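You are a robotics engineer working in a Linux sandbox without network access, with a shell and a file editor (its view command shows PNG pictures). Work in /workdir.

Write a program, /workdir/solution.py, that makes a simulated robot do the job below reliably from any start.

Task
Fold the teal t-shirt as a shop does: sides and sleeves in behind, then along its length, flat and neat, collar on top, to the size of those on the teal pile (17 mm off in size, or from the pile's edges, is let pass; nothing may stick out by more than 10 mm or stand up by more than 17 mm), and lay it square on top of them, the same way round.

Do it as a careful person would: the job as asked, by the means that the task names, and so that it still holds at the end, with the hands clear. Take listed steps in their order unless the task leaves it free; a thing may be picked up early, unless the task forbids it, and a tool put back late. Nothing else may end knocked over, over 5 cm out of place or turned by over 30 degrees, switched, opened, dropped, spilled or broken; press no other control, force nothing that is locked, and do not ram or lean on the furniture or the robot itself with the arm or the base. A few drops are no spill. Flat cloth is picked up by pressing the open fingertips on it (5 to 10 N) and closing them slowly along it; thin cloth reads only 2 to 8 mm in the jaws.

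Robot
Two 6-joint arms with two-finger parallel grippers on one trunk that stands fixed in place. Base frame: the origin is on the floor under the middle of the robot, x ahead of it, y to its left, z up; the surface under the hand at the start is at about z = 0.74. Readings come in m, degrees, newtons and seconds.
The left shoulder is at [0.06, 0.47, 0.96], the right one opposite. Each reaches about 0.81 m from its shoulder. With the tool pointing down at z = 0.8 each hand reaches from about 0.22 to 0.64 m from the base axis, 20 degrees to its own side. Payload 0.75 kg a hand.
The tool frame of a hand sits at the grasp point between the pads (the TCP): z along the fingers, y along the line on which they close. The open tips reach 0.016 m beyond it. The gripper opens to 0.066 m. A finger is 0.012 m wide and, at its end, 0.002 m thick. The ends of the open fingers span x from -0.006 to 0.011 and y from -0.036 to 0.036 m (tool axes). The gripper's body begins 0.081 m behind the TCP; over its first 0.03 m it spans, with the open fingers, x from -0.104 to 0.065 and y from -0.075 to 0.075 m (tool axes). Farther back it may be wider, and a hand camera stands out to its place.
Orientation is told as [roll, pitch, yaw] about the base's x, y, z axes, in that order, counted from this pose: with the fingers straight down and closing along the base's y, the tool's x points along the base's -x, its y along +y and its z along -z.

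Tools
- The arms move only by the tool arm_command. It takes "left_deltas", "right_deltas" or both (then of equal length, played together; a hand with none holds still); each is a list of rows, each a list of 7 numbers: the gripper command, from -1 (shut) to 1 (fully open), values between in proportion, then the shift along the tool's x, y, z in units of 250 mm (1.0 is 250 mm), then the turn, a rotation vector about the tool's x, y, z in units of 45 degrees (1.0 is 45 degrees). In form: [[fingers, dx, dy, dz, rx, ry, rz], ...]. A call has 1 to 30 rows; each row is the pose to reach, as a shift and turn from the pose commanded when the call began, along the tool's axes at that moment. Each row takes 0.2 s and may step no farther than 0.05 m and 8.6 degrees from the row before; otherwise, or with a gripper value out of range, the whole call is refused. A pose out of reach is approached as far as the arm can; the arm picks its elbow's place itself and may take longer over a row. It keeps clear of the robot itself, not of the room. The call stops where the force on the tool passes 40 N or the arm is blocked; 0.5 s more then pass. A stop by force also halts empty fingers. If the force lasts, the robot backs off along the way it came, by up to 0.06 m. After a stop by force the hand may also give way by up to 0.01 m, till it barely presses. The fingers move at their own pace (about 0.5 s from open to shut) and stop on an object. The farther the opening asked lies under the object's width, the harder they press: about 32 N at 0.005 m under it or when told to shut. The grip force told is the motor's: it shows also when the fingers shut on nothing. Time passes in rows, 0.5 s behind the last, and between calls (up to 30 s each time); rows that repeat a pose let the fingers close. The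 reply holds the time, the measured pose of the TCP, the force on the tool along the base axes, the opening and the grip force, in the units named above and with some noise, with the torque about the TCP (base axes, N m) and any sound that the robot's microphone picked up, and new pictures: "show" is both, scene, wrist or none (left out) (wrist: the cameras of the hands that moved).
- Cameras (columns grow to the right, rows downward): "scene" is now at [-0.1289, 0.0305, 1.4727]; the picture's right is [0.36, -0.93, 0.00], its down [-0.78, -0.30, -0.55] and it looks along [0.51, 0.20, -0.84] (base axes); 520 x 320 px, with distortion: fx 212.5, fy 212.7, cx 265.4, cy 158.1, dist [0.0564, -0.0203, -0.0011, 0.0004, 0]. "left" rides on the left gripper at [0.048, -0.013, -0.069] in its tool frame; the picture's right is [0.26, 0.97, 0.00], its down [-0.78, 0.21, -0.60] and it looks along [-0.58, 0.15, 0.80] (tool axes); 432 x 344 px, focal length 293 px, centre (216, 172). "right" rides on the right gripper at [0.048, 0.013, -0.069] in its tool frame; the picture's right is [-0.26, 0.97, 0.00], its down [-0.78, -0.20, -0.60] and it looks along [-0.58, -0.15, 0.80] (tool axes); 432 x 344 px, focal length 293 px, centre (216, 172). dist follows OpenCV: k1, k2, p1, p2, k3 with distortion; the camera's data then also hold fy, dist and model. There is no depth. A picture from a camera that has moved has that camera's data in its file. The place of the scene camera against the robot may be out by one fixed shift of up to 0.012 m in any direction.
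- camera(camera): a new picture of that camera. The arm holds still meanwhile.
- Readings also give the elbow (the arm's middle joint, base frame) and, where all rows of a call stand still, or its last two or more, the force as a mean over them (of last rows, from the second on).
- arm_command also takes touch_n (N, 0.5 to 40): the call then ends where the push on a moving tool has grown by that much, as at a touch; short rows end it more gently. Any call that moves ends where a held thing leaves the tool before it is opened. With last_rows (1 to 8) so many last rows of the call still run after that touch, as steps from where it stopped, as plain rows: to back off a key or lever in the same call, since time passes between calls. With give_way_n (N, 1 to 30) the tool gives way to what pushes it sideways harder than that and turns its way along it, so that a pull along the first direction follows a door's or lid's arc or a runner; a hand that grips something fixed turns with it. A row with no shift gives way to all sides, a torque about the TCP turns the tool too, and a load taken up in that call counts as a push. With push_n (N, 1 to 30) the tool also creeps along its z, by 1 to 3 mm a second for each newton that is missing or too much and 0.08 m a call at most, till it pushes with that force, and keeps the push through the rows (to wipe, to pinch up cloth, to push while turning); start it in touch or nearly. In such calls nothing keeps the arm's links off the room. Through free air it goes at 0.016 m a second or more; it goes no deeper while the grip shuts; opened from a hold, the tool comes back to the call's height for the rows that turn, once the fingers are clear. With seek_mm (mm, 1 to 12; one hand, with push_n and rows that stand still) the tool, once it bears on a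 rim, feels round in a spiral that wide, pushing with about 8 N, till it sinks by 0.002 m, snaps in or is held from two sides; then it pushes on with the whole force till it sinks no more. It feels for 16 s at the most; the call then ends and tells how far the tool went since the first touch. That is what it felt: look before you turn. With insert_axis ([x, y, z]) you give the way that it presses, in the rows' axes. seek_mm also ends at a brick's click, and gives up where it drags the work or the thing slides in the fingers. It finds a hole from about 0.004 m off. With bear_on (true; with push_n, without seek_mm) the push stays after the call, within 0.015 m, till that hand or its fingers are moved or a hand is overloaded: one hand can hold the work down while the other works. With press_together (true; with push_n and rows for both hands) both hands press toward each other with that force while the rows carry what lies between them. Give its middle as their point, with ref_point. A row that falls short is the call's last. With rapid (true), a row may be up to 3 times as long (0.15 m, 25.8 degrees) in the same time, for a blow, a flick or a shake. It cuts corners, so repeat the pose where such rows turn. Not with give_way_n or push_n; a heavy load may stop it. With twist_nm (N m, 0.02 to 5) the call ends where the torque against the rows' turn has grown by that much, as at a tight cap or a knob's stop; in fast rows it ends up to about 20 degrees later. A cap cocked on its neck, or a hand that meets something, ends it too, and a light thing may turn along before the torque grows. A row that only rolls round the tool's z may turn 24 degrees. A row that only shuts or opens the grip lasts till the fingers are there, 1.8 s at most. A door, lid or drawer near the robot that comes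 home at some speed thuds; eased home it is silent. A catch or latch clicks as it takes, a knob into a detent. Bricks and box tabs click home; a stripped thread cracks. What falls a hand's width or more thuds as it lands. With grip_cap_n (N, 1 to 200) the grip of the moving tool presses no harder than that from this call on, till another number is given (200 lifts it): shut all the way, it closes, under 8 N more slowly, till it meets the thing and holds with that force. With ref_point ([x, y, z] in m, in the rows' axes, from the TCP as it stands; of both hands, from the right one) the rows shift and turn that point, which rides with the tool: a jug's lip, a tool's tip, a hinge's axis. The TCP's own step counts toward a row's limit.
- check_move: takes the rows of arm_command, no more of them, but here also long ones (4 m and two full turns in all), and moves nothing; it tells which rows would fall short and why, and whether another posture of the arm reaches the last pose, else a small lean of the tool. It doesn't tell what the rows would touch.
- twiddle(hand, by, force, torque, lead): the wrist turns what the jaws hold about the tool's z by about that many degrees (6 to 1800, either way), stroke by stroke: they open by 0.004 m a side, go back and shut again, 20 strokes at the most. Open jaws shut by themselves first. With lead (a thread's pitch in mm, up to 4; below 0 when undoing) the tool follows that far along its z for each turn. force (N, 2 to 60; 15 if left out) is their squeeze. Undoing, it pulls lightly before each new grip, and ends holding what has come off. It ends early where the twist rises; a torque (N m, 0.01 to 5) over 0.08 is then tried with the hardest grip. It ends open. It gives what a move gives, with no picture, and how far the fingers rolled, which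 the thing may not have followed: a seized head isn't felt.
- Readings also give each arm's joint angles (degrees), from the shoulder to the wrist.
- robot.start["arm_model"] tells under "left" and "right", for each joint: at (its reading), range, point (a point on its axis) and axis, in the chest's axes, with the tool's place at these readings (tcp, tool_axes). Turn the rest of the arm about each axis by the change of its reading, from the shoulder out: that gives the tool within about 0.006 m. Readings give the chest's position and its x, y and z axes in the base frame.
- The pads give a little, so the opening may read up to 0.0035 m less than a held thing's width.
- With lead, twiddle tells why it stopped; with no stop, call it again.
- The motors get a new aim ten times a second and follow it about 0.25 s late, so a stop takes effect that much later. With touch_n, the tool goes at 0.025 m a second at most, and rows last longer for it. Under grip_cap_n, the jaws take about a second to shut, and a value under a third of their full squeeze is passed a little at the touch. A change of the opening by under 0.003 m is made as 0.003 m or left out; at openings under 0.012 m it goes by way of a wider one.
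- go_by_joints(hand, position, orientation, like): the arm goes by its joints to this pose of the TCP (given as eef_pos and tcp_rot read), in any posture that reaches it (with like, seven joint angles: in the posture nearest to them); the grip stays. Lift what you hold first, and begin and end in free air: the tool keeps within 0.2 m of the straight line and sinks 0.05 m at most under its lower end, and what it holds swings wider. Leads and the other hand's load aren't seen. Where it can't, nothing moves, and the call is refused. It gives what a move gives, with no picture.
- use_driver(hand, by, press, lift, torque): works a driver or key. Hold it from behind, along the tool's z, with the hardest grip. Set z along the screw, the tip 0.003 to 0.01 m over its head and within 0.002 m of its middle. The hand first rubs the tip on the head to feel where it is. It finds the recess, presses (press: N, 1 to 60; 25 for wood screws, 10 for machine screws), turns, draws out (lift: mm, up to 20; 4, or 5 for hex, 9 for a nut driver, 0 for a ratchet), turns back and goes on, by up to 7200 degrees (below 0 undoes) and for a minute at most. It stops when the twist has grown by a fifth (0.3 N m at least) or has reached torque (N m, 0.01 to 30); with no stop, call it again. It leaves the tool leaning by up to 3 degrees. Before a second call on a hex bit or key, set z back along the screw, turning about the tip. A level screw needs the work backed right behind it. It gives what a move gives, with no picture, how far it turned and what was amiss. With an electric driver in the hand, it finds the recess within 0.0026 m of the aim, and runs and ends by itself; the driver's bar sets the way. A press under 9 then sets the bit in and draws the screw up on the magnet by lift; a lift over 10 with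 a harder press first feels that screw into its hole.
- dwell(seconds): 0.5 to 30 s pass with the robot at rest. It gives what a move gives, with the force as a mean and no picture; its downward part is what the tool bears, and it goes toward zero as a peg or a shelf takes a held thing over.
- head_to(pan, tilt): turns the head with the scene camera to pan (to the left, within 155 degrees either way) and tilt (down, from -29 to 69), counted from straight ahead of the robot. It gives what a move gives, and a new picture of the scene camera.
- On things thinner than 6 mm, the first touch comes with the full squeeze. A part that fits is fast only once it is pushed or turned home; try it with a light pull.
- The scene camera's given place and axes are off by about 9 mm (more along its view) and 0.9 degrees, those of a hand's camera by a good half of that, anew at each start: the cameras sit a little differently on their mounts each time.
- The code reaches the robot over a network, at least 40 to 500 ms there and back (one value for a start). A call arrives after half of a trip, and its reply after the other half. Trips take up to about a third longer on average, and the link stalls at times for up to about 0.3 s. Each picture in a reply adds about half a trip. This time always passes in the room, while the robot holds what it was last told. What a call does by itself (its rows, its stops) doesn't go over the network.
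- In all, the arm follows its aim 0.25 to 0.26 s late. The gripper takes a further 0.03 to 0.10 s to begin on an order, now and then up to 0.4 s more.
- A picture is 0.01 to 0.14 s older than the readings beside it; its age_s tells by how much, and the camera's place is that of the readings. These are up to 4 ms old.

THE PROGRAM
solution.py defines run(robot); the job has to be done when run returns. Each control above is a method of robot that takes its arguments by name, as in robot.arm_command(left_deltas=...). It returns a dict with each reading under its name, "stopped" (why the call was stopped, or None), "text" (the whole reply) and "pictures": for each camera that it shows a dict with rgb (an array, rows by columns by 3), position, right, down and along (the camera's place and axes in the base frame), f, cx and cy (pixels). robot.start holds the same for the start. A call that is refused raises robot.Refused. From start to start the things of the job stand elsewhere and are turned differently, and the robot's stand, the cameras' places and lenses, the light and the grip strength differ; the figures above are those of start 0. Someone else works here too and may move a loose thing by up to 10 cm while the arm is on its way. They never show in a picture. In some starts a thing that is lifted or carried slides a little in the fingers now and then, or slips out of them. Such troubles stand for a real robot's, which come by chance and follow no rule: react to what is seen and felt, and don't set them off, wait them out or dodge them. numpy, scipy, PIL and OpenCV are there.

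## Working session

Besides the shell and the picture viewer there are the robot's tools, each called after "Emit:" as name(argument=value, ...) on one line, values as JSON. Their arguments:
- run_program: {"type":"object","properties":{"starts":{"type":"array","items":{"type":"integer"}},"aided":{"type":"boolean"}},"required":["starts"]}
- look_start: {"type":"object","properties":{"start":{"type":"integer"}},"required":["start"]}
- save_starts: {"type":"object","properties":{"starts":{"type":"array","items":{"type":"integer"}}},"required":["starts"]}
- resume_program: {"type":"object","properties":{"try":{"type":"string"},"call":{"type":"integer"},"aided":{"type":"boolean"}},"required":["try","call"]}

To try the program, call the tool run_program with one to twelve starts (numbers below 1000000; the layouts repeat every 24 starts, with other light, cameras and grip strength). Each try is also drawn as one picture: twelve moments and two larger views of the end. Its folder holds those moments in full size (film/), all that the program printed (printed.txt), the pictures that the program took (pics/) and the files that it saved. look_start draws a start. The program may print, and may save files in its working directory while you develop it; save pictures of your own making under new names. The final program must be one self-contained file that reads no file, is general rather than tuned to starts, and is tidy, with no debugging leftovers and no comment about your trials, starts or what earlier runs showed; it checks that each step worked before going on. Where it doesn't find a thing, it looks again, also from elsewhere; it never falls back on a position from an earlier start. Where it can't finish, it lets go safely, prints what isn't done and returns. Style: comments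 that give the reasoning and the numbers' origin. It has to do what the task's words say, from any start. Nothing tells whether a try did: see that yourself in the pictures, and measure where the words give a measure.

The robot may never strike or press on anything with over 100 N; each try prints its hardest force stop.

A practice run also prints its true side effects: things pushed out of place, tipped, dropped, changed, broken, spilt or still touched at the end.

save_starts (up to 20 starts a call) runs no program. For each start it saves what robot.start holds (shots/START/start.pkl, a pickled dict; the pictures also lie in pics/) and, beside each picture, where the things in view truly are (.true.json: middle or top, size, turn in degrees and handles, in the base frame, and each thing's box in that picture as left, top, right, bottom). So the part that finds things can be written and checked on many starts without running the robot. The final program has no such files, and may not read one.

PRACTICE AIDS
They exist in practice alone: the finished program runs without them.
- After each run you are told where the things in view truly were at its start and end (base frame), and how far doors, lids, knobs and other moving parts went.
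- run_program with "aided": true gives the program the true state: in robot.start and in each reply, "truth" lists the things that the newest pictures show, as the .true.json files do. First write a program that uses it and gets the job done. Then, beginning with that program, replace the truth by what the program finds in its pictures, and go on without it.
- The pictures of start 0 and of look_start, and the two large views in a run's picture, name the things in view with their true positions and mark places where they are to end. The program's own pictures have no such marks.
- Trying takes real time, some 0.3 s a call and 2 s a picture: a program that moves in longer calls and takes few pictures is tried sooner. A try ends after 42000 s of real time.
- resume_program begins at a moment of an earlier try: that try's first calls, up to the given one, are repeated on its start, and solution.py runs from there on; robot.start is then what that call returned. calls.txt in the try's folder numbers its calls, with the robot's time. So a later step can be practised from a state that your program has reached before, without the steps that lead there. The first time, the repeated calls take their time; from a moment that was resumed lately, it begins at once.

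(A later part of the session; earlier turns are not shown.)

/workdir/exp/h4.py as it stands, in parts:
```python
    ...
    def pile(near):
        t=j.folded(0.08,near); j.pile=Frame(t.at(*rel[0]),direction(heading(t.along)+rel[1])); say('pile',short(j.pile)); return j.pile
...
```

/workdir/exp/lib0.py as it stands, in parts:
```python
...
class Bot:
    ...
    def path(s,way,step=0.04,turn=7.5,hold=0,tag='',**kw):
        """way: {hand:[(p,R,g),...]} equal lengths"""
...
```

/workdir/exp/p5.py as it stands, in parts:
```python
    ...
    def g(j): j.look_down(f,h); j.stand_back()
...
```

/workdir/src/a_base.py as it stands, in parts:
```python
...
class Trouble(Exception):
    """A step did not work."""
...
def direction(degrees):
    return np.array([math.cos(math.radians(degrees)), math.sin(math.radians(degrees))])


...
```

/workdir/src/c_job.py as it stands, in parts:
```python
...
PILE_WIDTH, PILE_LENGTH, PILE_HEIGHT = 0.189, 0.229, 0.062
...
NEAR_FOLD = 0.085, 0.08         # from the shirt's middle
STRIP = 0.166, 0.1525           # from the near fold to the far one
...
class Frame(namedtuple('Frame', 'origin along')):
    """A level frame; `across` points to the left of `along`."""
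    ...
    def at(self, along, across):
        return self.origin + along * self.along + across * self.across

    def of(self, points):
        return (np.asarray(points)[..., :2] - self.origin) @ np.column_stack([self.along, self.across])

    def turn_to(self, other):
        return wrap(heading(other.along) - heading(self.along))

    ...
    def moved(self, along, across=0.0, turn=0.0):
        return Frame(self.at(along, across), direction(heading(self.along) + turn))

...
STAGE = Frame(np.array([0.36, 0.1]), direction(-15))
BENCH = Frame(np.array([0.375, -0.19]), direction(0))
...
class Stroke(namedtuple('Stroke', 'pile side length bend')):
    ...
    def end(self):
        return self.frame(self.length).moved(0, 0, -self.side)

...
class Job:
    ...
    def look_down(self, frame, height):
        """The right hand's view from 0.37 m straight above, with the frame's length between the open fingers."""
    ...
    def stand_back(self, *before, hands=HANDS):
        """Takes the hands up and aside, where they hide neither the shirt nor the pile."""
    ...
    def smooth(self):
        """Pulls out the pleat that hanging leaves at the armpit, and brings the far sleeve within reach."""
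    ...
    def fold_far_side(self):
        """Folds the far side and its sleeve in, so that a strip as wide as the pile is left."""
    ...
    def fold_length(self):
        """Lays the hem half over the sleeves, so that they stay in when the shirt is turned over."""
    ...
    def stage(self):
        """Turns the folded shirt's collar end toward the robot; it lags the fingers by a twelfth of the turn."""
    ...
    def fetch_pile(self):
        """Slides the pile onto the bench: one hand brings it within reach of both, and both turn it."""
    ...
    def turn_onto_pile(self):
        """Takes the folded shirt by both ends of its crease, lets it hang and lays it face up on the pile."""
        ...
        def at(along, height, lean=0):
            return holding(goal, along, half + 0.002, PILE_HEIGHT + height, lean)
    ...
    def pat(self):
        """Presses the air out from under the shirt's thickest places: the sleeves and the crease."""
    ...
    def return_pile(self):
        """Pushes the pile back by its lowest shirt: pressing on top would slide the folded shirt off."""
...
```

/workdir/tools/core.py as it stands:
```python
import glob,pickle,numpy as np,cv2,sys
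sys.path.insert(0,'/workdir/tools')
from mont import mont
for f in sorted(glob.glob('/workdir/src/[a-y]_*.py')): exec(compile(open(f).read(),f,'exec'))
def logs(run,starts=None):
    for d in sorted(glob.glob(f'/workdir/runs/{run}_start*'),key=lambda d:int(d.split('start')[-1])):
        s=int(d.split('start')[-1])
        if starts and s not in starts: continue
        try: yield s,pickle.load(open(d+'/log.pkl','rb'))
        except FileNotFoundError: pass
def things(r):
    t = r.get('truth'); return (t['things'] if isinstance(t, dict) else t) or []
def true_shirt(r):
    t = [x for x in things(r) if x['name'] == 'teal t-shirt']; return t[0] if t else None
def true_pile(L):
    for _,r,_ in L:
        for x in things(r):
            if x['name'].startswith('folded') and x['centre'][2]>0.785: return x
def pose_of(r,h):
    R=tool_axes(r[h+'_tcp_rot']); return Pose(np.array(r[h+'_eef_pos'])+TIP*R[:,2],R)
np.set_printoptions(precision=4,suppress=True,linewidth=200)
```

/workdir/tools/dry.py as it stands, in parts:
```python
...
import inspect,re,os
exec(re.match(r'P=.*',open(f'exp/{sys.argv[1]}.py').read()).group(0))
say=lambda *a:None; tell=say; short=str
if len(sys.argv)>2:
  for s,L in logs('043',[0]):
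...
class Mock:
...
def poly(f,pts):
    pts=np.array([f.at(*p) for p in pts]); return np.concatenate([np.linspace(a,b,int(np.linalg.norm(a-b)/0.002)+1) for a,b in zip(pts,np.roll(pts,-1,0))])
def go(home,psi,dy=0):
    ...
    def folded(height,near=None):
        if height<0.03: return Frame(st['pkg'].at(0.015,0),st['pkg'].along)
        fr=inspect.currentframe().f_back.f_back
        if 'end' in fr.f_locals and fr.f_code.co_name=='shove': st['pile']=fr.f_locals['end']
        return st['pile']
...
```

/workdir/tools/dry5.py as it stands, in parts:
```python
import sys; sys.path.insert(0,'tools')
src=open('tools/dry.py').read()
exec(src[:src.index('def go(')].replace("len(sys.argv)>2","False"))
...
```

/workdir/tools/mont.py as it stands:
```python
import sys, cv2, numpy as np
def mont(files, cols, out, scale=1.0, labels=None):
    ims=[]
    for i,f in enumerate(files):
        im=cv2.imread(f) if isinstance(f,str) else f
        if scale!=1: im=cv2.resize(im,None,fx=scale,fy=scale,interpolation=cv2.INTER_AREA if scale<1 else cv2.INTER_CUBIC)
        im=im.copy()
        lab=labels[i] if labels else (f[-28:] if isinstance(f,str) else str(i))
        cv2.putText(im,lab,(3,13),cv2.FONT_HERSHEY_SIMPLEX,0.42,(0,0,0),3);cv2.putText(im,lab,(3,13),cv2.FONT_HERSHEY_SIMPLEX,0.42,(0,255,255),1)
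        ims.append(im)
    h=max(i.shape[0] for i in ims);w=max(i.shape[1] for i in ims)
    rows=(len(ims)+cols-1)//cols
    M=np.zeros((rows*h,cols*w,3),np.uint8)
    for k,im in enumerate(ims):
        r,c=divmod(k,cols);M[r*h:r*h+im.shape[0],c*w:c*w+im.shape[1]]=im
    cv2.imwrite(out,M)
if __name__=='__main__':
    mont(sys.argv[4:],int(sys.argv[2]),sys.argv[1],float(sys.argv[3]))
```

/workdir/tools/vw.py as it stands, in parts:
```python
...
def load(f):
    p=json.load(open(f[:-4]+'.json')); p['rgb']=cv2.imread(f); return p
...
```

```bash
cd /workdir && cat > tools/x4.py <<'E'
exec(open('tools/core.py').read())
import re,time
class R:
    def head_to(s,**k): raise Trouble('look')
for run in sys.argv[1].split(','):
  for s,L in logs(run):
    try: corr=pickle.load(open(f'/workdir/runs/{run}_start{s}/state.pkl','rb'))[0]
    except FileNotFoundError: continue
    rb=R(); rb.start=L[0][1]; j=Job(rb); j.correction=corr; out=[]; laid=False; first=True; t0=time.time()
    for i,(t,r,_) in enumerate(L):
        laid|='turn_onto' in t
        if i<8 or 'stand_back' not in t or 'scene' not in (r.get('pictures') or {}): continue
        j.arms.reading=r; p=true_pile(L[i:]) or true_pile(L[::-1]); f=Frame(np.array(p['centre'][:2]),direction(p['yaw']+90))
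        try: g=j.folded(PILE_HEIGHT+(0.026 if laid else -0.003),None if first else f.origin+0.05); out.append(('L' if laid else '')+'%d,%d,%d'%(*np.round(1000*f.of(g.origin)),round(f.turn_to(g))))
        except Trouble: out.append(f'XX{i}')
        first=False
    print(run,s,' '.join(out),f'{(time.time()-t0)/len(out):.2f}s')
E
python3 tools/x4.py 065,069
cat > tools/dry7.py <<'E'
import sys; sys.path.insert(0,'tools')
src=open('tools/dry.py').read()
exec(src[:src.index('def go(')].replace("len(sys.argv)>2","False").replace("exec(re.match(r'P=.*'","(lambda *a:0)(re.match(r''").replace("open(f'exp/{sys.argv[1]}.py').read()","''"))
(nf,nh),(w,wh)=NEAR_FOLD,STRIP
HALF=[(0,0.05),(0.03,0.16),(0.095,0.245),(0.17,0.2),(0.15,0.1625),(0.44,0.1625),(0.44,-nh+0.01),(0.02,-nf+0.01),(0,-0.05)]
STR=[(0,0.05),(0.02,w/2),(0.22,w/2),(0.43,wh/2),(0.43,-wh/2),(0.22,-w/2),(0.02,-w/2),(0,-0.05)]
PKG=[(0,0.05),(0.02,w/2+0.008),(0.225,w/2+0.008),(0.225,-w/2-0.008),(0.02,-w/2-0.008),(0,-0.05)]
M=Mock(); M.v=True
for home in (Frame(np.array([0.35,-0.5]),direction(20)),Frame(np.array([0.58,-0.6]),direction(-33)),Frame(np.array([0.475,-0.495]),direction(-30))):
    j=Job(M); j.pile=j.home=home; j.stand_back(); j.corner_close_up=lambda h,c:c.place
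    out=[None]; pile=[home]; j.shirt=lambda *a:out[0]; j.folded=lambda *a:pile[0]
    out[0]=poly(Frame(np.array([0.4,0.17]),direction(-88)),HALF); j.smooth()
    out[0]=poly(Frame(np.array([0.365,0.35]),direction(-90)),HALF); j.fold_far_side()
    out[0]=poly(Frame(np.array([0.365,0.345]),direction(-90)),STR)
    carry=j.carry
    def c2(*a,**k): carry(*a,**k); out[0]=poly(Frame(np.array([0.365,0.1]),direction(-90)),PKG)
    j.carry=c2; j.fold_length(); j.carry=carry
    def slide(way,h,*a,**k):
        if h<0.05: out[0]=poly(Frame(STAGE.at(-0.112,0),STAGE.along),PKG)
        else: pile[0]=way[-1] if len(a)>1 else BENCH
        return Job.slide(j,way,h,*a,**k)
    j.slide=slide; j.stage(); j.fetch_pile(); j.look_down(BENCH.moved(0,0,-90),0.062); j.stand_back(); j.turn_onto_pile(); j.pat()
    def fp(near):
        fr=inspect.currentframe().f_back; j.pile=fr.f_locals["stroke"].end()
    j.find_pile=fp; j.return_pile()
    M.v=False
for t,w in M.worst.items(): print(f'{t:50s}',{k:round(float(v),3) for k,v in w.items()})
E
python3 tools/dry7.py
```

```text
065 144 1,1,0 1,1,0 1,1,0 1,1,0 1,1,0 1,1,0 0,1,0 1,1,0 0,1,0 1,3,1 1,2,1 L4,0,4 L4,0,4 L6,-2,3 L6,-2,3 L0,-8,2 L1,-7,2 0.02s
065 145 3,0,0 3,0,0 3,0,0 3,0,0 3,0,0 3,0,0 3,0,0 3,0,0 3,0,0 3,0,0 1,2,1 1,2,1 L-1,-4,3 L-1,-4,2 L4,-8,3 L4,-8,2 L-1,-8,3 L1,-9,2 L-90,-15,-152 L1,-12,1 0.02s
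065 146 0,-1,0 0,-1,0 0,-1,0 0,-1,0 0,-2,0 0,-2,0 0,-1,0 0,-2,0 0,-1,0 -1,4,1 -1,4,0 -1,4,0 L-2,7,7 L-2,7,7 L2,4,5 L2,4,5 L-4,4,7 L-4,1,8 L-3,3,8 0.02s
065 147 -1,0,0 -1,0,0 -1,0,0 -1,0,0 -1,0,0 -1,0,0 -1,0,0 -1,0,0 -1,0,0 -1,0,0 -1,3,0 -1,3,0 -1,4,1 -1,4,1 L3,-17,-5 L3,-17,-6 L3,-16,-5 L3,-16,-5 L0,-15,-3 L0,-19,-3 L-1,-22,-5 L0,-22,-5 L1,-22,-4 L1,-22,-4 L1,-22,-4 0.02s
065 148 10,-7,0 9,-7,0 10,-6,0 10,-7,0 10,-7,0 10,-7,0 10,-7,0 10,-7,0 10,-7,0 6,-1,1 7,0,1 7,0,1 L9,1,7 L9,1,7 L13,2,9 L13,1,9 L8,-4,7 L11,1,9 L-4,-11,1 0.01s
065 149 4,-12,1 4,-12,1 4,-12,1 4,-12,1 4,-12,1 4,-12,1 4,-12,1 4,-12,1 4,-12,1 1,-5,1 2,-4,2 2,-4,2 L6,-20,1 L6,-20,0 L9,-20,0 L9,-20,0 L2,-23,0 L4,-25,0 L5,-30,-3 0.01s
065 150 0,6,0 0,6,0 0,6,0 0,6,0 0,6,0 0,6,0 0,6,0 0,7,0 0,7,0 2,6,0 0,6,-1 0,5,0 0,6,0 L-10,-5,4 L-10,-5,4 L-11,-4,3 L-11,-4,3 L-17,-8,2 L-17,-6,1 0.01s
065 151 -3,0,0 -3,0,0 -3,0,0 -3,0,-1 -3,0,0 -3,0,0 -3,0,0 -3,0,0 -3,0,-1 2,5,0 3,3,0 3,3,0 L-2,-3,0 L-2,-4,0 L-2,-2,0 L-2,-2,0 L-5,-2,1 L-8,-4,0 L-8,-2,1 0.01s
065 152 -3,21,-1 -3,21,-1 -3,21,-1 -3,21,-1 -3,21,-1 -3,21,0 -3,21,-1 -3,21,0 -3,21,-1 -3,21,-1 0,11,0 -2,10,-1 -1,10,0 -1,9,-1 0.01s
065 153 0,1,-1 0,1,-1 0,1,-1 0,1,-1 0,1,-1 0,1,-1 0,1,-1 0,1,-1 0,1,-1 1,4,0 1,2,1 1,2,1 L9,-4,0 L9,-4,0 L10,-5,0 L10,-5,0 L7,-4,0 L6,-6,-1 L7,-5,0 0.01s
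065 154 -3,2,-1 -3,2,-1 -3,2,-1 -4,2,-1 -3,3,-1 -3,3,-1 -3,3,-1 -3,2,-1 -3,3,-1 -1,5,0 0,4,0 0,4,0 L5,-12,-5 L5,-13,-6 L5,-12,-5 L5,-12,-5 L1,-14,-5 L-2,-16,-4 0.02s
065 155 0,2,0 0,2,0 0,2,0 0,2,0 0,2,0 0,2,0 0,2,0 0,2,0 0,2,0 0,2,0 0,2,0 1,3,0 1,4,1 1,4,1 L-3,-17,-4 L-3,-17,-4 L3,-13,-2 L2,-13,-2 L-3,-21,-5 L-4,-23,-5 0.02s
069 156 -2,2,0 -2,3,0 -2,3,0 -2,3,0 -2,3,0 -2,3,0 -2,2,0 -2,2,0 -2,3,0 -2,2,1 -3,2,1 -3,2,1 L3,-14,4 L3,-14,4 L4,-14,4 L4,-14,4 L3,-15,4 L0,-18,3 L0,-18,3 L2,-20,1 L0,-20,1 L0,-20,1 L1,-19,2 L1,-19,1 L0,-19,1 0.01s
069 157 7,0,0 7,0,0 7,0,0 7,0,0 7,0,0 7,-1,0 7,0,0 7,0,0 7,0,0 4,2,0 2,0,1 2,0,0 L14,-8,-1 L14,-8,-1 L24,-5,4 L24,-5,4 L17,-9,4 L17,-9,4 L20,-11,3 L21,-9,2 0.02s
069 158 3,2,0 3,3,0 3,2,0 3,3,0 3,2,0 3,3,0 3,2,0 3,2,0 3,2,0 3,5,1 4,4,0 3,4,0 L14,3,1 L14,4,1 L21,5,4 L21,5,4 L16,3,3 L16,3,3 L15,1,3 L15,2,2 L16,-1,1 L16,0,1 0.01s
069 159 -6,4,-1 -6,4,-1 -6,4,-1 -6,4,-1 -6,4,-1 -6,4,-1 -6,4,-1 -6,4,-1 -6,4,-1 -2,4,1 -1,3,1 -1,2,1 L15,7,3 L15,7,3 L16,8,2 L16,8,2 L17,12,4 L15,9,3 L15,9,3 L14,8,2 L13,11,2 L13,12,2 L13,13,3 L9,18,5 L11,18,5 0.01s
069 160 4,1,0 4,1,0 4,1,0 4,1,0 4,1,0 4,1,0 4,1,0 4,1,0 4,1,0 2,4,1 1,2,0 1,2,0 L2,-6,3 L2,-5,4 L-4,-8,5 L-5,-8,4 L-3,-9,4 L-3,-8,4 0.01s
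069 161 3,2,-1 3,2,-1 0.02s
069 162 5,-6,0 5,-6,0 5,-6,0 5,-6,0 5,-6,0 5,-6,0 5,-7,0 5,-6,0 5,-7,0 2,-1,1 2,-1,1 L1,-25,-4 L0,-25,-4 L9,-15,4 L9,-16,4 L9,-14,5 L5,-19,2 L5,-19,2 L7,-21,2 L6,-22,2 L9,-21,3 L8,-21,2 0.02s
069 163 2,-4,1 2,-4,1 2,-4,1 2,-3,1 2,-4,1 2,-4,1 2,-4,1 2,-4,1 2,-4,1 1,1,1 1,2,1 1,2,1 L9,-16,-5 L9,-16,-5 L15,-10,1 L14,-10,1 L8,-18,-2 L8,-18,-2 L8,-24,-3 0.01s
069 168 -1,2,0 -1,2,0 -1,2,0 -1,2,0 -1,2,0 -1,2,0 -1,2,0 -1,2,0 -1,2,0 -1,2,0 0,3,0 0,3,0 L23,-21,-2 L23,-21,-2 L29,-15,1 L28,-15,1 L29,-14,1 L25,-18,1 L25,-18,1 L24,-17,1 L23,-18,1 L24,-16,1 L25,-18,0 L26,-17,1 L26,-19,0 0.01s
069 169 4,-1,0 4,-2,0 4,-2,0 4,-2,0 0.01s
069 170 2,-1,0 2,-1,0 2,-1,0 2,-1,0 2,-1,0 2,-1,0 2,-1,0 2,-1,0 2,-1,0 0,5,1 0,4,1 0,4,0 L2,15,10 L2,14,10 L10,3,4 L10,3,4 L3,2,5 L3,3,5 L3,0,5 L4,-2,5 0.02s
069 171 -1,-1,0 -1,-1,0 -1,-1,0 -1,-1,0 -1,-1,0 -1,-1,0 -1,-1,0 -1,-1,0 -1,-1,0 -1,1,1 -1,1,1 -1,1,0 -1,1,0 L9,-10,8 L9,-11,8 L3,-15,6 L3,-15,6 L2,-18,6 L3,-19,6 0.01s
stand_back                                         {'slack': 0.031, 'j7': 125.287, 'bend': 68.532, 'gap': 0.233, 'near': 0.241, 'low': 0.354}
smooth.press                                       {'slack': 0.018, 'j7': 22.723, 'bend': 37.325, 'gap': 0.152, 'near': 0.258, 'low': 0.086}
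smooth.press.stand_back                            {'slack': 0.021, 'j7': 23.41, 'bend': 42.325, 'gap': 0.177, 'near': 0.241, 'low': 0.116}
fold_far_side.pinch                                {'slack': 0.002, 'j7': 124.291, 'bend': 62.986, 'gap': 0.197, 'near': 0.26, 'low': 0.081}
fold_far_side.carry                                {'slack': 0.004, 'j7': 151.88, 'bend': 22.11, 'gap': 0.159, 'near': 0.33, 'low': 0.082}
fold_far_side.let_go.stand_back                    {'slack': 0.027, 'j7': 154.602, 'bend': 21.692, 'gap': 0.165, 'near': 0.24, 'low': 0.083}
fold_length.pinch                                  {'slack': 0.011, 'j7': 56.097, 'bend': 44.57, 'gap': 0.021, 'near': 0.246, 'low': 0.047}
fold_length.c2.carry                               {'slack': 0.006, 'j7': 65.603, 'bend': 22.587, 'gap': 0.009, 'near': 0.463, 'low': 0.068}
fold_length.let_go.stand_back                      {'slack': 0.005, 'j7': 67.988, 'bend': 19.774, 'gap': 0.009, 'near': 0.241, 'low': 0.069}
stage.slide.slide.press                            {'slack': 0.017, 'j7': 111.267, 'bend': 17.318, 'gap': 0.01, 'near': 0.248, 'low': 0.078}
stage.slide.slide.press.stand_back                 {'slack': 0.02, 'j7': 77.749, 'bend': 22.737, 'gap': 0.052, 'near': 0.241, 'low': 0.111}
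fetch_pile.slide.slide.press                       {'slack': 0.005, 'j7': 83.759, 'bend': 23.928, 'gap': 0.026, 'near': 0.246, 'low': 0.115}
fetch_pile.slide.slide.press.stand_back            {'slack': 0.004, 'j7': 75.138, 'bend': 30.703, 'gap': 0.044, 'near': 0.241, 'low': 0.16}
look_down                                          {'slack': 0.041, 'j7': 132.368, 'bend': 67.392, 'gap': 0.48, 'near': 0.246, 'low': 0.352}
turn_onto_pile.pinch                               {'slack': 0.009, 'j7': 152.121, 'bend': 58.216, 'gap': 0.06, 'near': 0.253, 'low': 0.08}
turn_onto_pile.carry                               {'slack': 0.005, 'j7': 155.44, 'bend': 20.598, 'gap': 0.049, 'near': 0.309, 'low': 0.114}
turn_onto_pile.let_go.stand_back                   {'slack': 0.016, 'j7': 157.806, 'bend': 20.74, 'gap': 0.049, 'near': 0.237, 'low': 0.149}
pat                                                {'slack': 0.034, 'j7': 55.491, 'bend': 43.874, 'gap': 0.471, 'near': 0.257, 'low': 0.142}
pat.stand_back                                     {'slack': 0.04, 'j7': 42.78, 'bend': 58.853, 'gap': 0.575, 'near': 0.241, 'low': 0.235}
return_pile.press                                  {'slack': 0.004, 'j7': 176.537, 'bend': 1.823, 'gap': 0.331, 'near': 0.238, 'low': 0.054}
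return_pile.press.stand_back                       {'slack': 0.005, 'j7': 156.495, 'bend': 3.76, 'gap': 0.331, 'near': 0.238, 'low': 0.062}
```

```bash
cd /workdir && wc -l src/*.py exp/p5.py solution.py && cat exp/p5.py && cat src/z_dev.py
```

```text
   205 src/a_base.py
   163 src/b_vision.py
   736 src/c_job.py
    98 src/z_dev.py
     7 exp/p5.py
  1209 solution.py
  2418 total
def _peek(f,h):
    def g(j): j.look_down(f,h); j.stand_back()
    return g
_after('fold_far_side',_peek(Frame(np.array([0.37,0.12]),direction(0)),0.0))
_after('stage',_peek(STAGE,0.02))
def job(robot):
    say('variant 0'); whole(robot)

# ======================= development harness (not part of the final program)
import inspect, pickle, time, os
LOGF = open('log.txt', 'w')
def say(*a): print(*[np.round(x, 4).tolist() if isinstance(x, np.ndarray) else x for x in a], file=LOGF, flush=True)
def things(r):
    t = r.get('truth'); return (t['things'] if isinstance(t, dict) else t) or []
def true_shirt(r):
    t = [x for x in things(r) if x['name'] == 'teal t-shirt']; return t[0] if t else None
def variant(batch):
    for k in range(100):
        try: os.close(os.open(f'/tmp/variant_{batch}_{k}', os.O_CREAT | os.O_EXCL)); return k
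        except FileExistsError: pass
class Tap:
    def __init__(s, robot):
        s.r = robot; s.start = robot.start; s.Refused = robot.Refused; s.t0 = time.time(); s.log = [('start', dict(robot.start), None)]; s.notes = []
    def __getattr__(s, name):
        def call(**kw):
            f = inspect.currentframe().f_back; names = []; arms = None
            while f and f.f_code.co_name not in ('run', 'core_run'):
                if f.f_code.co_name == 'move': arms = f.f_locals.get('self'); rows = f.f_locals['rows']; last = f.f_locals['last']
                elif not f.f_code.co_name.startswith(('<', 'wrapped')): names.append(f.f_code.co_name)
                f = f.f_back
            r = getattr(s.r, name)(**kw)
            hs = [h for h in HANDS if h + '_deltas' in kw]
            tag = '.'.join(names[::-1]) + ('!' if 'push_n' in kw else '') + ' ' + ('both' if len(hs) == 2 else hs[0] if hs else name)
            s.log.append((tag, dict(r), {h: tuple(rows[h][last]) for h in hs} if arms else None))
            say(f"[{len(s.log)-1}] {tag} t={r.get('time_s')} real={time.time()-s.t0:.0f}", r.get('stopped') or '', [l for l in r['text'].split('\n') if 'reach' in l or 'sound' in l] or '')
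            for h in hs:
                R = tool_axes(r[h + '_tcp_rot']); tip = np.array(r[h + '_eef_pos']) + TIP * R[:, 2]
                m = min(slack(h, p.tip, p.axes) for p in rows[h][1:])
                say('    ', h, 'tip', tip, r[h + '_tcp_rot'], 'err', np.round(1000 * (tip - rows[h][last].tip)).astype(int), 'F', r[h + '_contact_force'], 'gap', r[h + '_finger_gap'], f'!!slack {m:.3f}' if m < -0.002 else '', f"!!j7 {r[h+'_joint angles'][6]}" if abs(r[h+'_joint angles'][6])>168 else '')
            t = true_shirt(r)
            if t: say('     shirt', t['own_corners'], t['neck'], t['top_z'])
            return r
        return call
    def save(s): pickle.dump(s.log, open('log.pkl', 'wb'))

import glob
def resumed(robot,run):
    for d in glob.glob(f'/workdir/runs/{run}_start*'):
        if f"t={robot.start['time_s']} " not in open(d+'/log.txt').read(): continue
        for i,(t,r,c) in enumerate(pickle.load(open(d+'/log.pkl','rb'))):
            if r['time_s']==robot.start['time_s'] and np.allclose(r['left_eef_pos'],robot.start['left_eef_pos'],atol=0.0006) and np.allclose(r['right_eef_pos'],robot.start['right_eef_pos'],atol=0.0006):
                j=Job(robot); j.correction,p=pickle.load(open(d+'/state.pkl','rb')); j.pile=Frame(*p)
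                pickle.dump((j.correction,tuple(j.pile)),open('state.pkl','wb'))
                if c: j.arms.aim.update({h:Pose(*p) for h,p in c.items()})
                j.arms.reading=r
                return j,int(d.split('start')[-1]),t
def tell(j,tag=''):
    r=j.arms.reading; T=true_shirt(r); p=[x for x in things(r) if x['name'].startswith('fold') and x['centre'][2]>0.785]
    if T and p:
        f=Frame(np.array(p[0]['centre'][:2]),direction(p[0]['yaw']+90)); c=np.array(T['corners'])
        say('TELL',tag,p[0]['centre'],p[0]['yaw'],np.round(1000*np.c_[f.of(c),c[:,2]-0.802]).astype(int).tolist(),T['top_z'])
def slabs(j,tag):
    S=sorted([x for x in things(j.arms.reading) if x['name'].startswith('fold')],key=lambda x:-x['centre'][2])
    say('SLABS',tag,[(x['centre'][0],x['centre'][1],x['yaw']+90) for x in S])
def scan(j,place,height=0.02,back=True):
    axes = pitched(bearing('right', place) - 150, -37)
    camera = axes @ np.array([0.048, 0.013, -0.069 - TIP]); side=np.append(axes[:2,1],0)
    for k in (-1,1):
        st={'right': Pose(over(place, height + 0.33) - camera+0.04*k*side+0.03*np.append(unit(axes[:2,0]),0)*-1, axes, OPEN)}
        j.arms.move(st,st,st,show='wrist')
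    if back: j.stand_back()
def _spy(name):
    f=getattr(Job,name)
    def wrapped(self,*a,**k):
        r=f(self,*a,**k); say('  >',name,*[x for x in a if isinstance(x,str)],*([a[1].place] if name=='corner_close_up' else []),'->',short(r)); return r
    setattr(Job,name,wrapped)
def short(r):
    if isinstance(r,Frame): return f"F({r.origin[0]:.3f},{r.origin[1]:.3f},{heading(r.along):.1f})"
    if isinstance(r,tuple): return ' '.join(short(x) for x in r)
    return str(np.round(r,4)) if isinstance(r,(float,np.ndarray)) else str(r)
for n in ('corner_close_up','rectangle','body_frame','folded','half_folded'): _spy(n)
def _mishap(self,*a): Exception.__init__(self,*a); say('MISHAP',inspect.currentframe().f_back.f_code.co_name,*a)
Trouble.__init__=_mishap
def _after(name,g):
    f=getattr(Job,name)
    def wrapped(self,*a,**k):
        r=f(self,*a,**k); g(self); return r
    setattr(Job,name,wrapped)
def _keep(j): pickle.dump((j.correction,tuple(j.pile)),open('state.pkl','wb')); pickle.dump(tuple(j.home),open('home.pkl','wb')); say('HOME',short(j.home)); slabs(j,'start')
_after('survey',_keep)
_after('fetch_pile',lambda j:slabs(j,'fetched'))
_after('turn_onto_pile',lambda j:tell(j,'laid'))
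_after('pat',lambda j:tell(j,'patted'))
_after('return_pile',lambda j:(slabs(j,'home'),tell(j,'end')))
_way=way_home
def way_home(pile,home,most=4,margin=0.0,bound=np.inf):
    r=_way(pile,home,most,margin,bound)
    if not margin: say('PLAN',short(pile),round(r[0],3),[(s.side,round(s.length,3),round(s.bend*s.length),short(s.end())) for s in r[1]])
    return r
whole=run
def run(robot):
    t=Tap(robot)
    try: job(t)
    except Trouble as e: say('TROUBLE',e); print('TROUBLE',e)
    finally: t.save()
```

```bash
cd /workdir && cat src/a_base.py
```

```text
"""Folds the teal t-shirt and lays it on the teal pile."""
import math
import re
from collections import namedtuple

import cv2
import numpy as np
from scipy.optimize import least_squares
from scipy.spatial.transform import Rotation
from scipy.stats import siegelslopes

HANDS = ('left', 'right')
SIDE = {'left': 1, 'right': -1}
SHOULDER = {hand: np.array([0.06, 0.47 * SIDE[hand], 0.96]) for hand in HANDS}
TABLE = 0.74
TIP = 0.016          # the fingertips reach this far beyond the TCP
OPEN = 0.066
UP = np.array([0.0, 0.0, 1.0])

# Where a hand is to be: its fingertips, its tool axes and its opening (None keeps it).
Pose = namedtuple('Pose', 'tip axes gap', defaults=[None])


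class Trouble(Exception):
    """A step did not work."""


# ---------------------------------------------------------------- geometry

def unit(v):
    return v / np.linalg.norm(v)


def heading(v):
    return math.degrees(math.atan2(v[1], v[0]))


def direction(degrees):
    return np.array([math.cos(math.radians(degrees)), math.sin(math.radians(degrees))])


def left_of(v):
    return np.array([-v[1], v[0]])


def wrap(degrees):
    return (degrees + 180) % 360 - 180


def over(xy, height):
    """The point at this height over the table."""
    return np.array([xy[0], xy[1], TABLE + height])


def tool_axes(roll_pitch_yaw):
    return Rotation.from_euler('xyz', roll_pitch_yaw, degrees=True).as_matrix() @ np.diag([-1.0, 1.0, -1.0])


def leaned(axes, toward, degrees):
    """The same tool with its wrist leaning toward a level direction."""
    return Rotation.from_rotvec(np.append(left_of(toward), 0) * math.radians(degrees)).as_matrix() @ axes


def pitched(yaw, degrees=0.0):
    """Fingers pointing down and this far ahead; the two fingertips stay level."""
    return leaned(tool_axes([0, 0, yaw]), -direction(yaw), degrees)


def bearing(hand, point):
    return heading(np.asarray(point)[:2] - SHOULDER[hand][:2])


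def posture(hand, tip, axes):
    """The span from shoulder to wrist (m), the shoulder's dip, the wrist's bend and the last joint's twist.

    From the arm model: the wrist lies 0.2 m behind the TCP, the upper arm is 0.306 m long and
    cranked by 11.3 degrees, and the forearm is 0.3 m long.
    """
    wrist = tip - (0.2 + TIP) * axes[:, 2] - SHOULDER[hand]
    span = np.linalg.norm(wrist)
    dip = math.acos(wrist[2] / span) - math.acos(min(1.0, (0.3058 ** 2 + span ** 2 - 0.3 ** 2) / (2 * 0.3058 * span)))
    forearm = unit(wrist - 0.3058 * np.append(math.sin(dip) * unit(wrist[:2]), math.cos(dip)))
    hinge = np.cross(forearm, axes[:, 2])
    return (span, math.degrees(dip) - 11.3, math.degrees(math.acos(np.clip(forearm @ axes[:, 2], -1, 1))),
            math.degrees(math.atan2(hinge @ axes[:, 0], hinge @ axes[:, 1])))


def twist(hand, pose):
    return posture(hand, pose.tip, pose.axes)[3]


def slack(hand, tip, axes):
    """How far a pose is inside the arm's reach (m; a degree at a joint counts as a millimetre).

    The shoulder dips by 70 degrees and the wrist bends by 126; 3 degrees of each are kept in hand.
    """
    span, dip, bend, _ = posture(hand, tip, axes)
    return min(0.6 - span, 0.001 * (67 - dip), 0.001 * (123 - bend))


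def reaching(hand, tip, axes, least=0.0, gap=None):
    """The pose with the least lean toward the hand's shoulder that is within reach."""
    tip = np.asarray(tip, float)
    back = -direction(bearing(hand, tip))
    # Of the poses that reach, max takes the first.
    return max((Pose(tip, leaned(axes, back, lean), gap) for lean in np.arange(least, 80, 2.0)),
               key=lambda pose: min(slack(hand, tip, pose.axes), 0.004))


def level(hand, tip, yaw, pitch):
    """Tool axes that reach with the least change of pitch, so that both fingertips touch down together."""
    sign = 1 if abs(wrap(bearing(hand, tip) - yaw)) <= 90 else -1
    # Pressing aims some 15 mm beyond the table; of the pitches that reach there, max takes the first.
    return max((pitched(yaw, tried) for tried in np.arange(pitch, 52 * sign, 2.0 * sign)),
               key=lambda axes: min(slack(hand, tip + 0.015 * axes[:, 2], axes), 0.002))


# ---------------------------------------------------------------- motion

class Arms:
    """Moves the hands along lines between poses and keeps the newest readings."""

    def __init__(self, robot):
        self.robot = robot
        self.reading = robot.start
        self.aim = {hand: self.pose(hand)._replace(gap=OPEN) for hand in HANDS}

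    def pose(self, hand):
        axes = tool_axes(self.reading[hand + '_tcp_rot'])
        return Pose(np.array(self.reading[hand + '_eef_pos']) + TIP * axes[:, 2], axes)

    def tip(self, hand):
        return self.pose(hand).tip

    def gap(self, hand):
        return self.reading[hand + '_finger_gap']

    def holds(self, hand):
        """Shut on nothing the jaws read 0; a mere edge of cloth reads 0.5 mm, a big wad still under 20 mm."""
        return 0.0002 < self.gap(hand) < 0.02

    def move(self, *stations, step=0.048, turn=8.4, **options):
        """Goes through the stations, each {hand: Pose}, by at most step (m) and turn (degrees) a row."""
        hands = list(stations[0])
        rows = {hand: [self.aim[hand]] for hand in hands}
        for station in stations:
            legs = {hand: self._leg(hand, rows[hand][-1], station[hand]) for hand in hands}
            count = max(1, *(math.ceil(max(length / step, angle / turn)) for length, angle, _ in legs.values()))
            for hand in hands:
                rows[hand] += [legs[hand][2](i / count) for i in range(1, count + 1)]
        show = options.pop('show', 'none')
        total = len(rows[hands[0]]) - 1
        # A call takes 30 rows; the fast turns of free moves are kept under half a turn a call.
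        most = 30 if 'push_n' in options else 21
        for first in range(0, total, most):
            last = min(first + most, total)
            deltas = {hand + '_deltas': [self._row(rows[hand][first], pose) for pose in rows[hand][first + 1:last + 1]]
                      for hand in hands}
            self.reading = self.robot.arm_command(**deltas, **options, show=show if last == total else 'none')
            shortfall = {hand: float(metres) for hand, metres in
                         re.findall(r'(left|right) hand out of reach.*?short by ([\d.]+) m', self.reading['text'])}
            # Falling short by no more than the arms sag anyway does no harm.
            cut_short = self.reading['stopped'] or max(shortfall.values(), default=0) > 0.02
            for hand in hands:
                self.aim[hand] = rows[hand][last]
                if cut_short or shortfall.get(hand, 0) > 0.008 or 'push_n' in options:
                    # Such a call ends elsewhere than its rows say, and the next one counts from there.
                    self.aim[hand] = self.pose(hand)._replace(gap=self.aim[hand].gap)
            if cut_short:
                return False
        return True

    def free(self, hand, pose):
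        """Gets a hand that was stopped back to a pose in free air: up and open first, then by its joints."""
        stuck = self.pose(hand)
        self.move({hand: Pose(stuck.tip - 0.03 * stuck.axes[:, 2] + 0.08 * UP, stuck.axes, OPEN)})
        angles = Rotation.from_matrix(pose.axes @ np.diag([-1.0, 1.0, -1.0])).as_euler('xyz', degrees=True)
        self.reading = self.robot.go_by_joints(hand=hand, position=(pose.tip - TIP * pose.axes[:, 2]).tolist(),
                                               orientation=angles.tolist(), like=[0, 0, 0, 90, 0, 60, 0])
        self.aim[hand] = pose
        if self.reading['stopped']:
            raise Trouble('a hand is stuck')

    @staticmethod
    def _leg(hand, start, end):
        """Length, turn and course of the straight way of the TCP between two poses."""
        begin = start.tip - TIP * start.axes[:, 2]
        shift = end.tip - TIP * end.axes[:, 2] - begin
        spin = Rotation.from_matrix(start.axes.T @ end.axes).as_rotvec()
        turn = twist(hand, start) - twist(hand, end) + bearing(hand, end.tip) - bearing(hand, start.tip)
        if abs(turn) > 120 and turn * (start.axes @ spin)[2] < 0:
            spin *= 1 - 2 * math.pi / np.linalg.norm(spin)      # the short way round would pass the joint's end
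        opening = 0.0 if end.gap is None else end.gap - start.gap

        def at(share):
            axes = start.axes @ Rotation.from_rotvec(spin * share).as_matrix()
            return Pose(begin + shift * share + TIP * axes[:, 2], axes, start.gap + opening * share)
        return np.linalg.norm(shift), math.degrees(np.linalg.norm(spin)), at

    @staticmethod
    def _row(origin, pose):
        shift = origin.axes.T @ (pose.tip - origin.tip - TIP * (pose.axes - origin.axes)[:, 2])
        spin = Rotation.from_matrix(origin.axes.T @ pose.axes).as_rotvec(degrees=True)
        return [float(v) for v in (np.clip(2 * pose.gap / OPEN - 1, -1, 1), *(shift / 0.25), *(spin / 45))]
```

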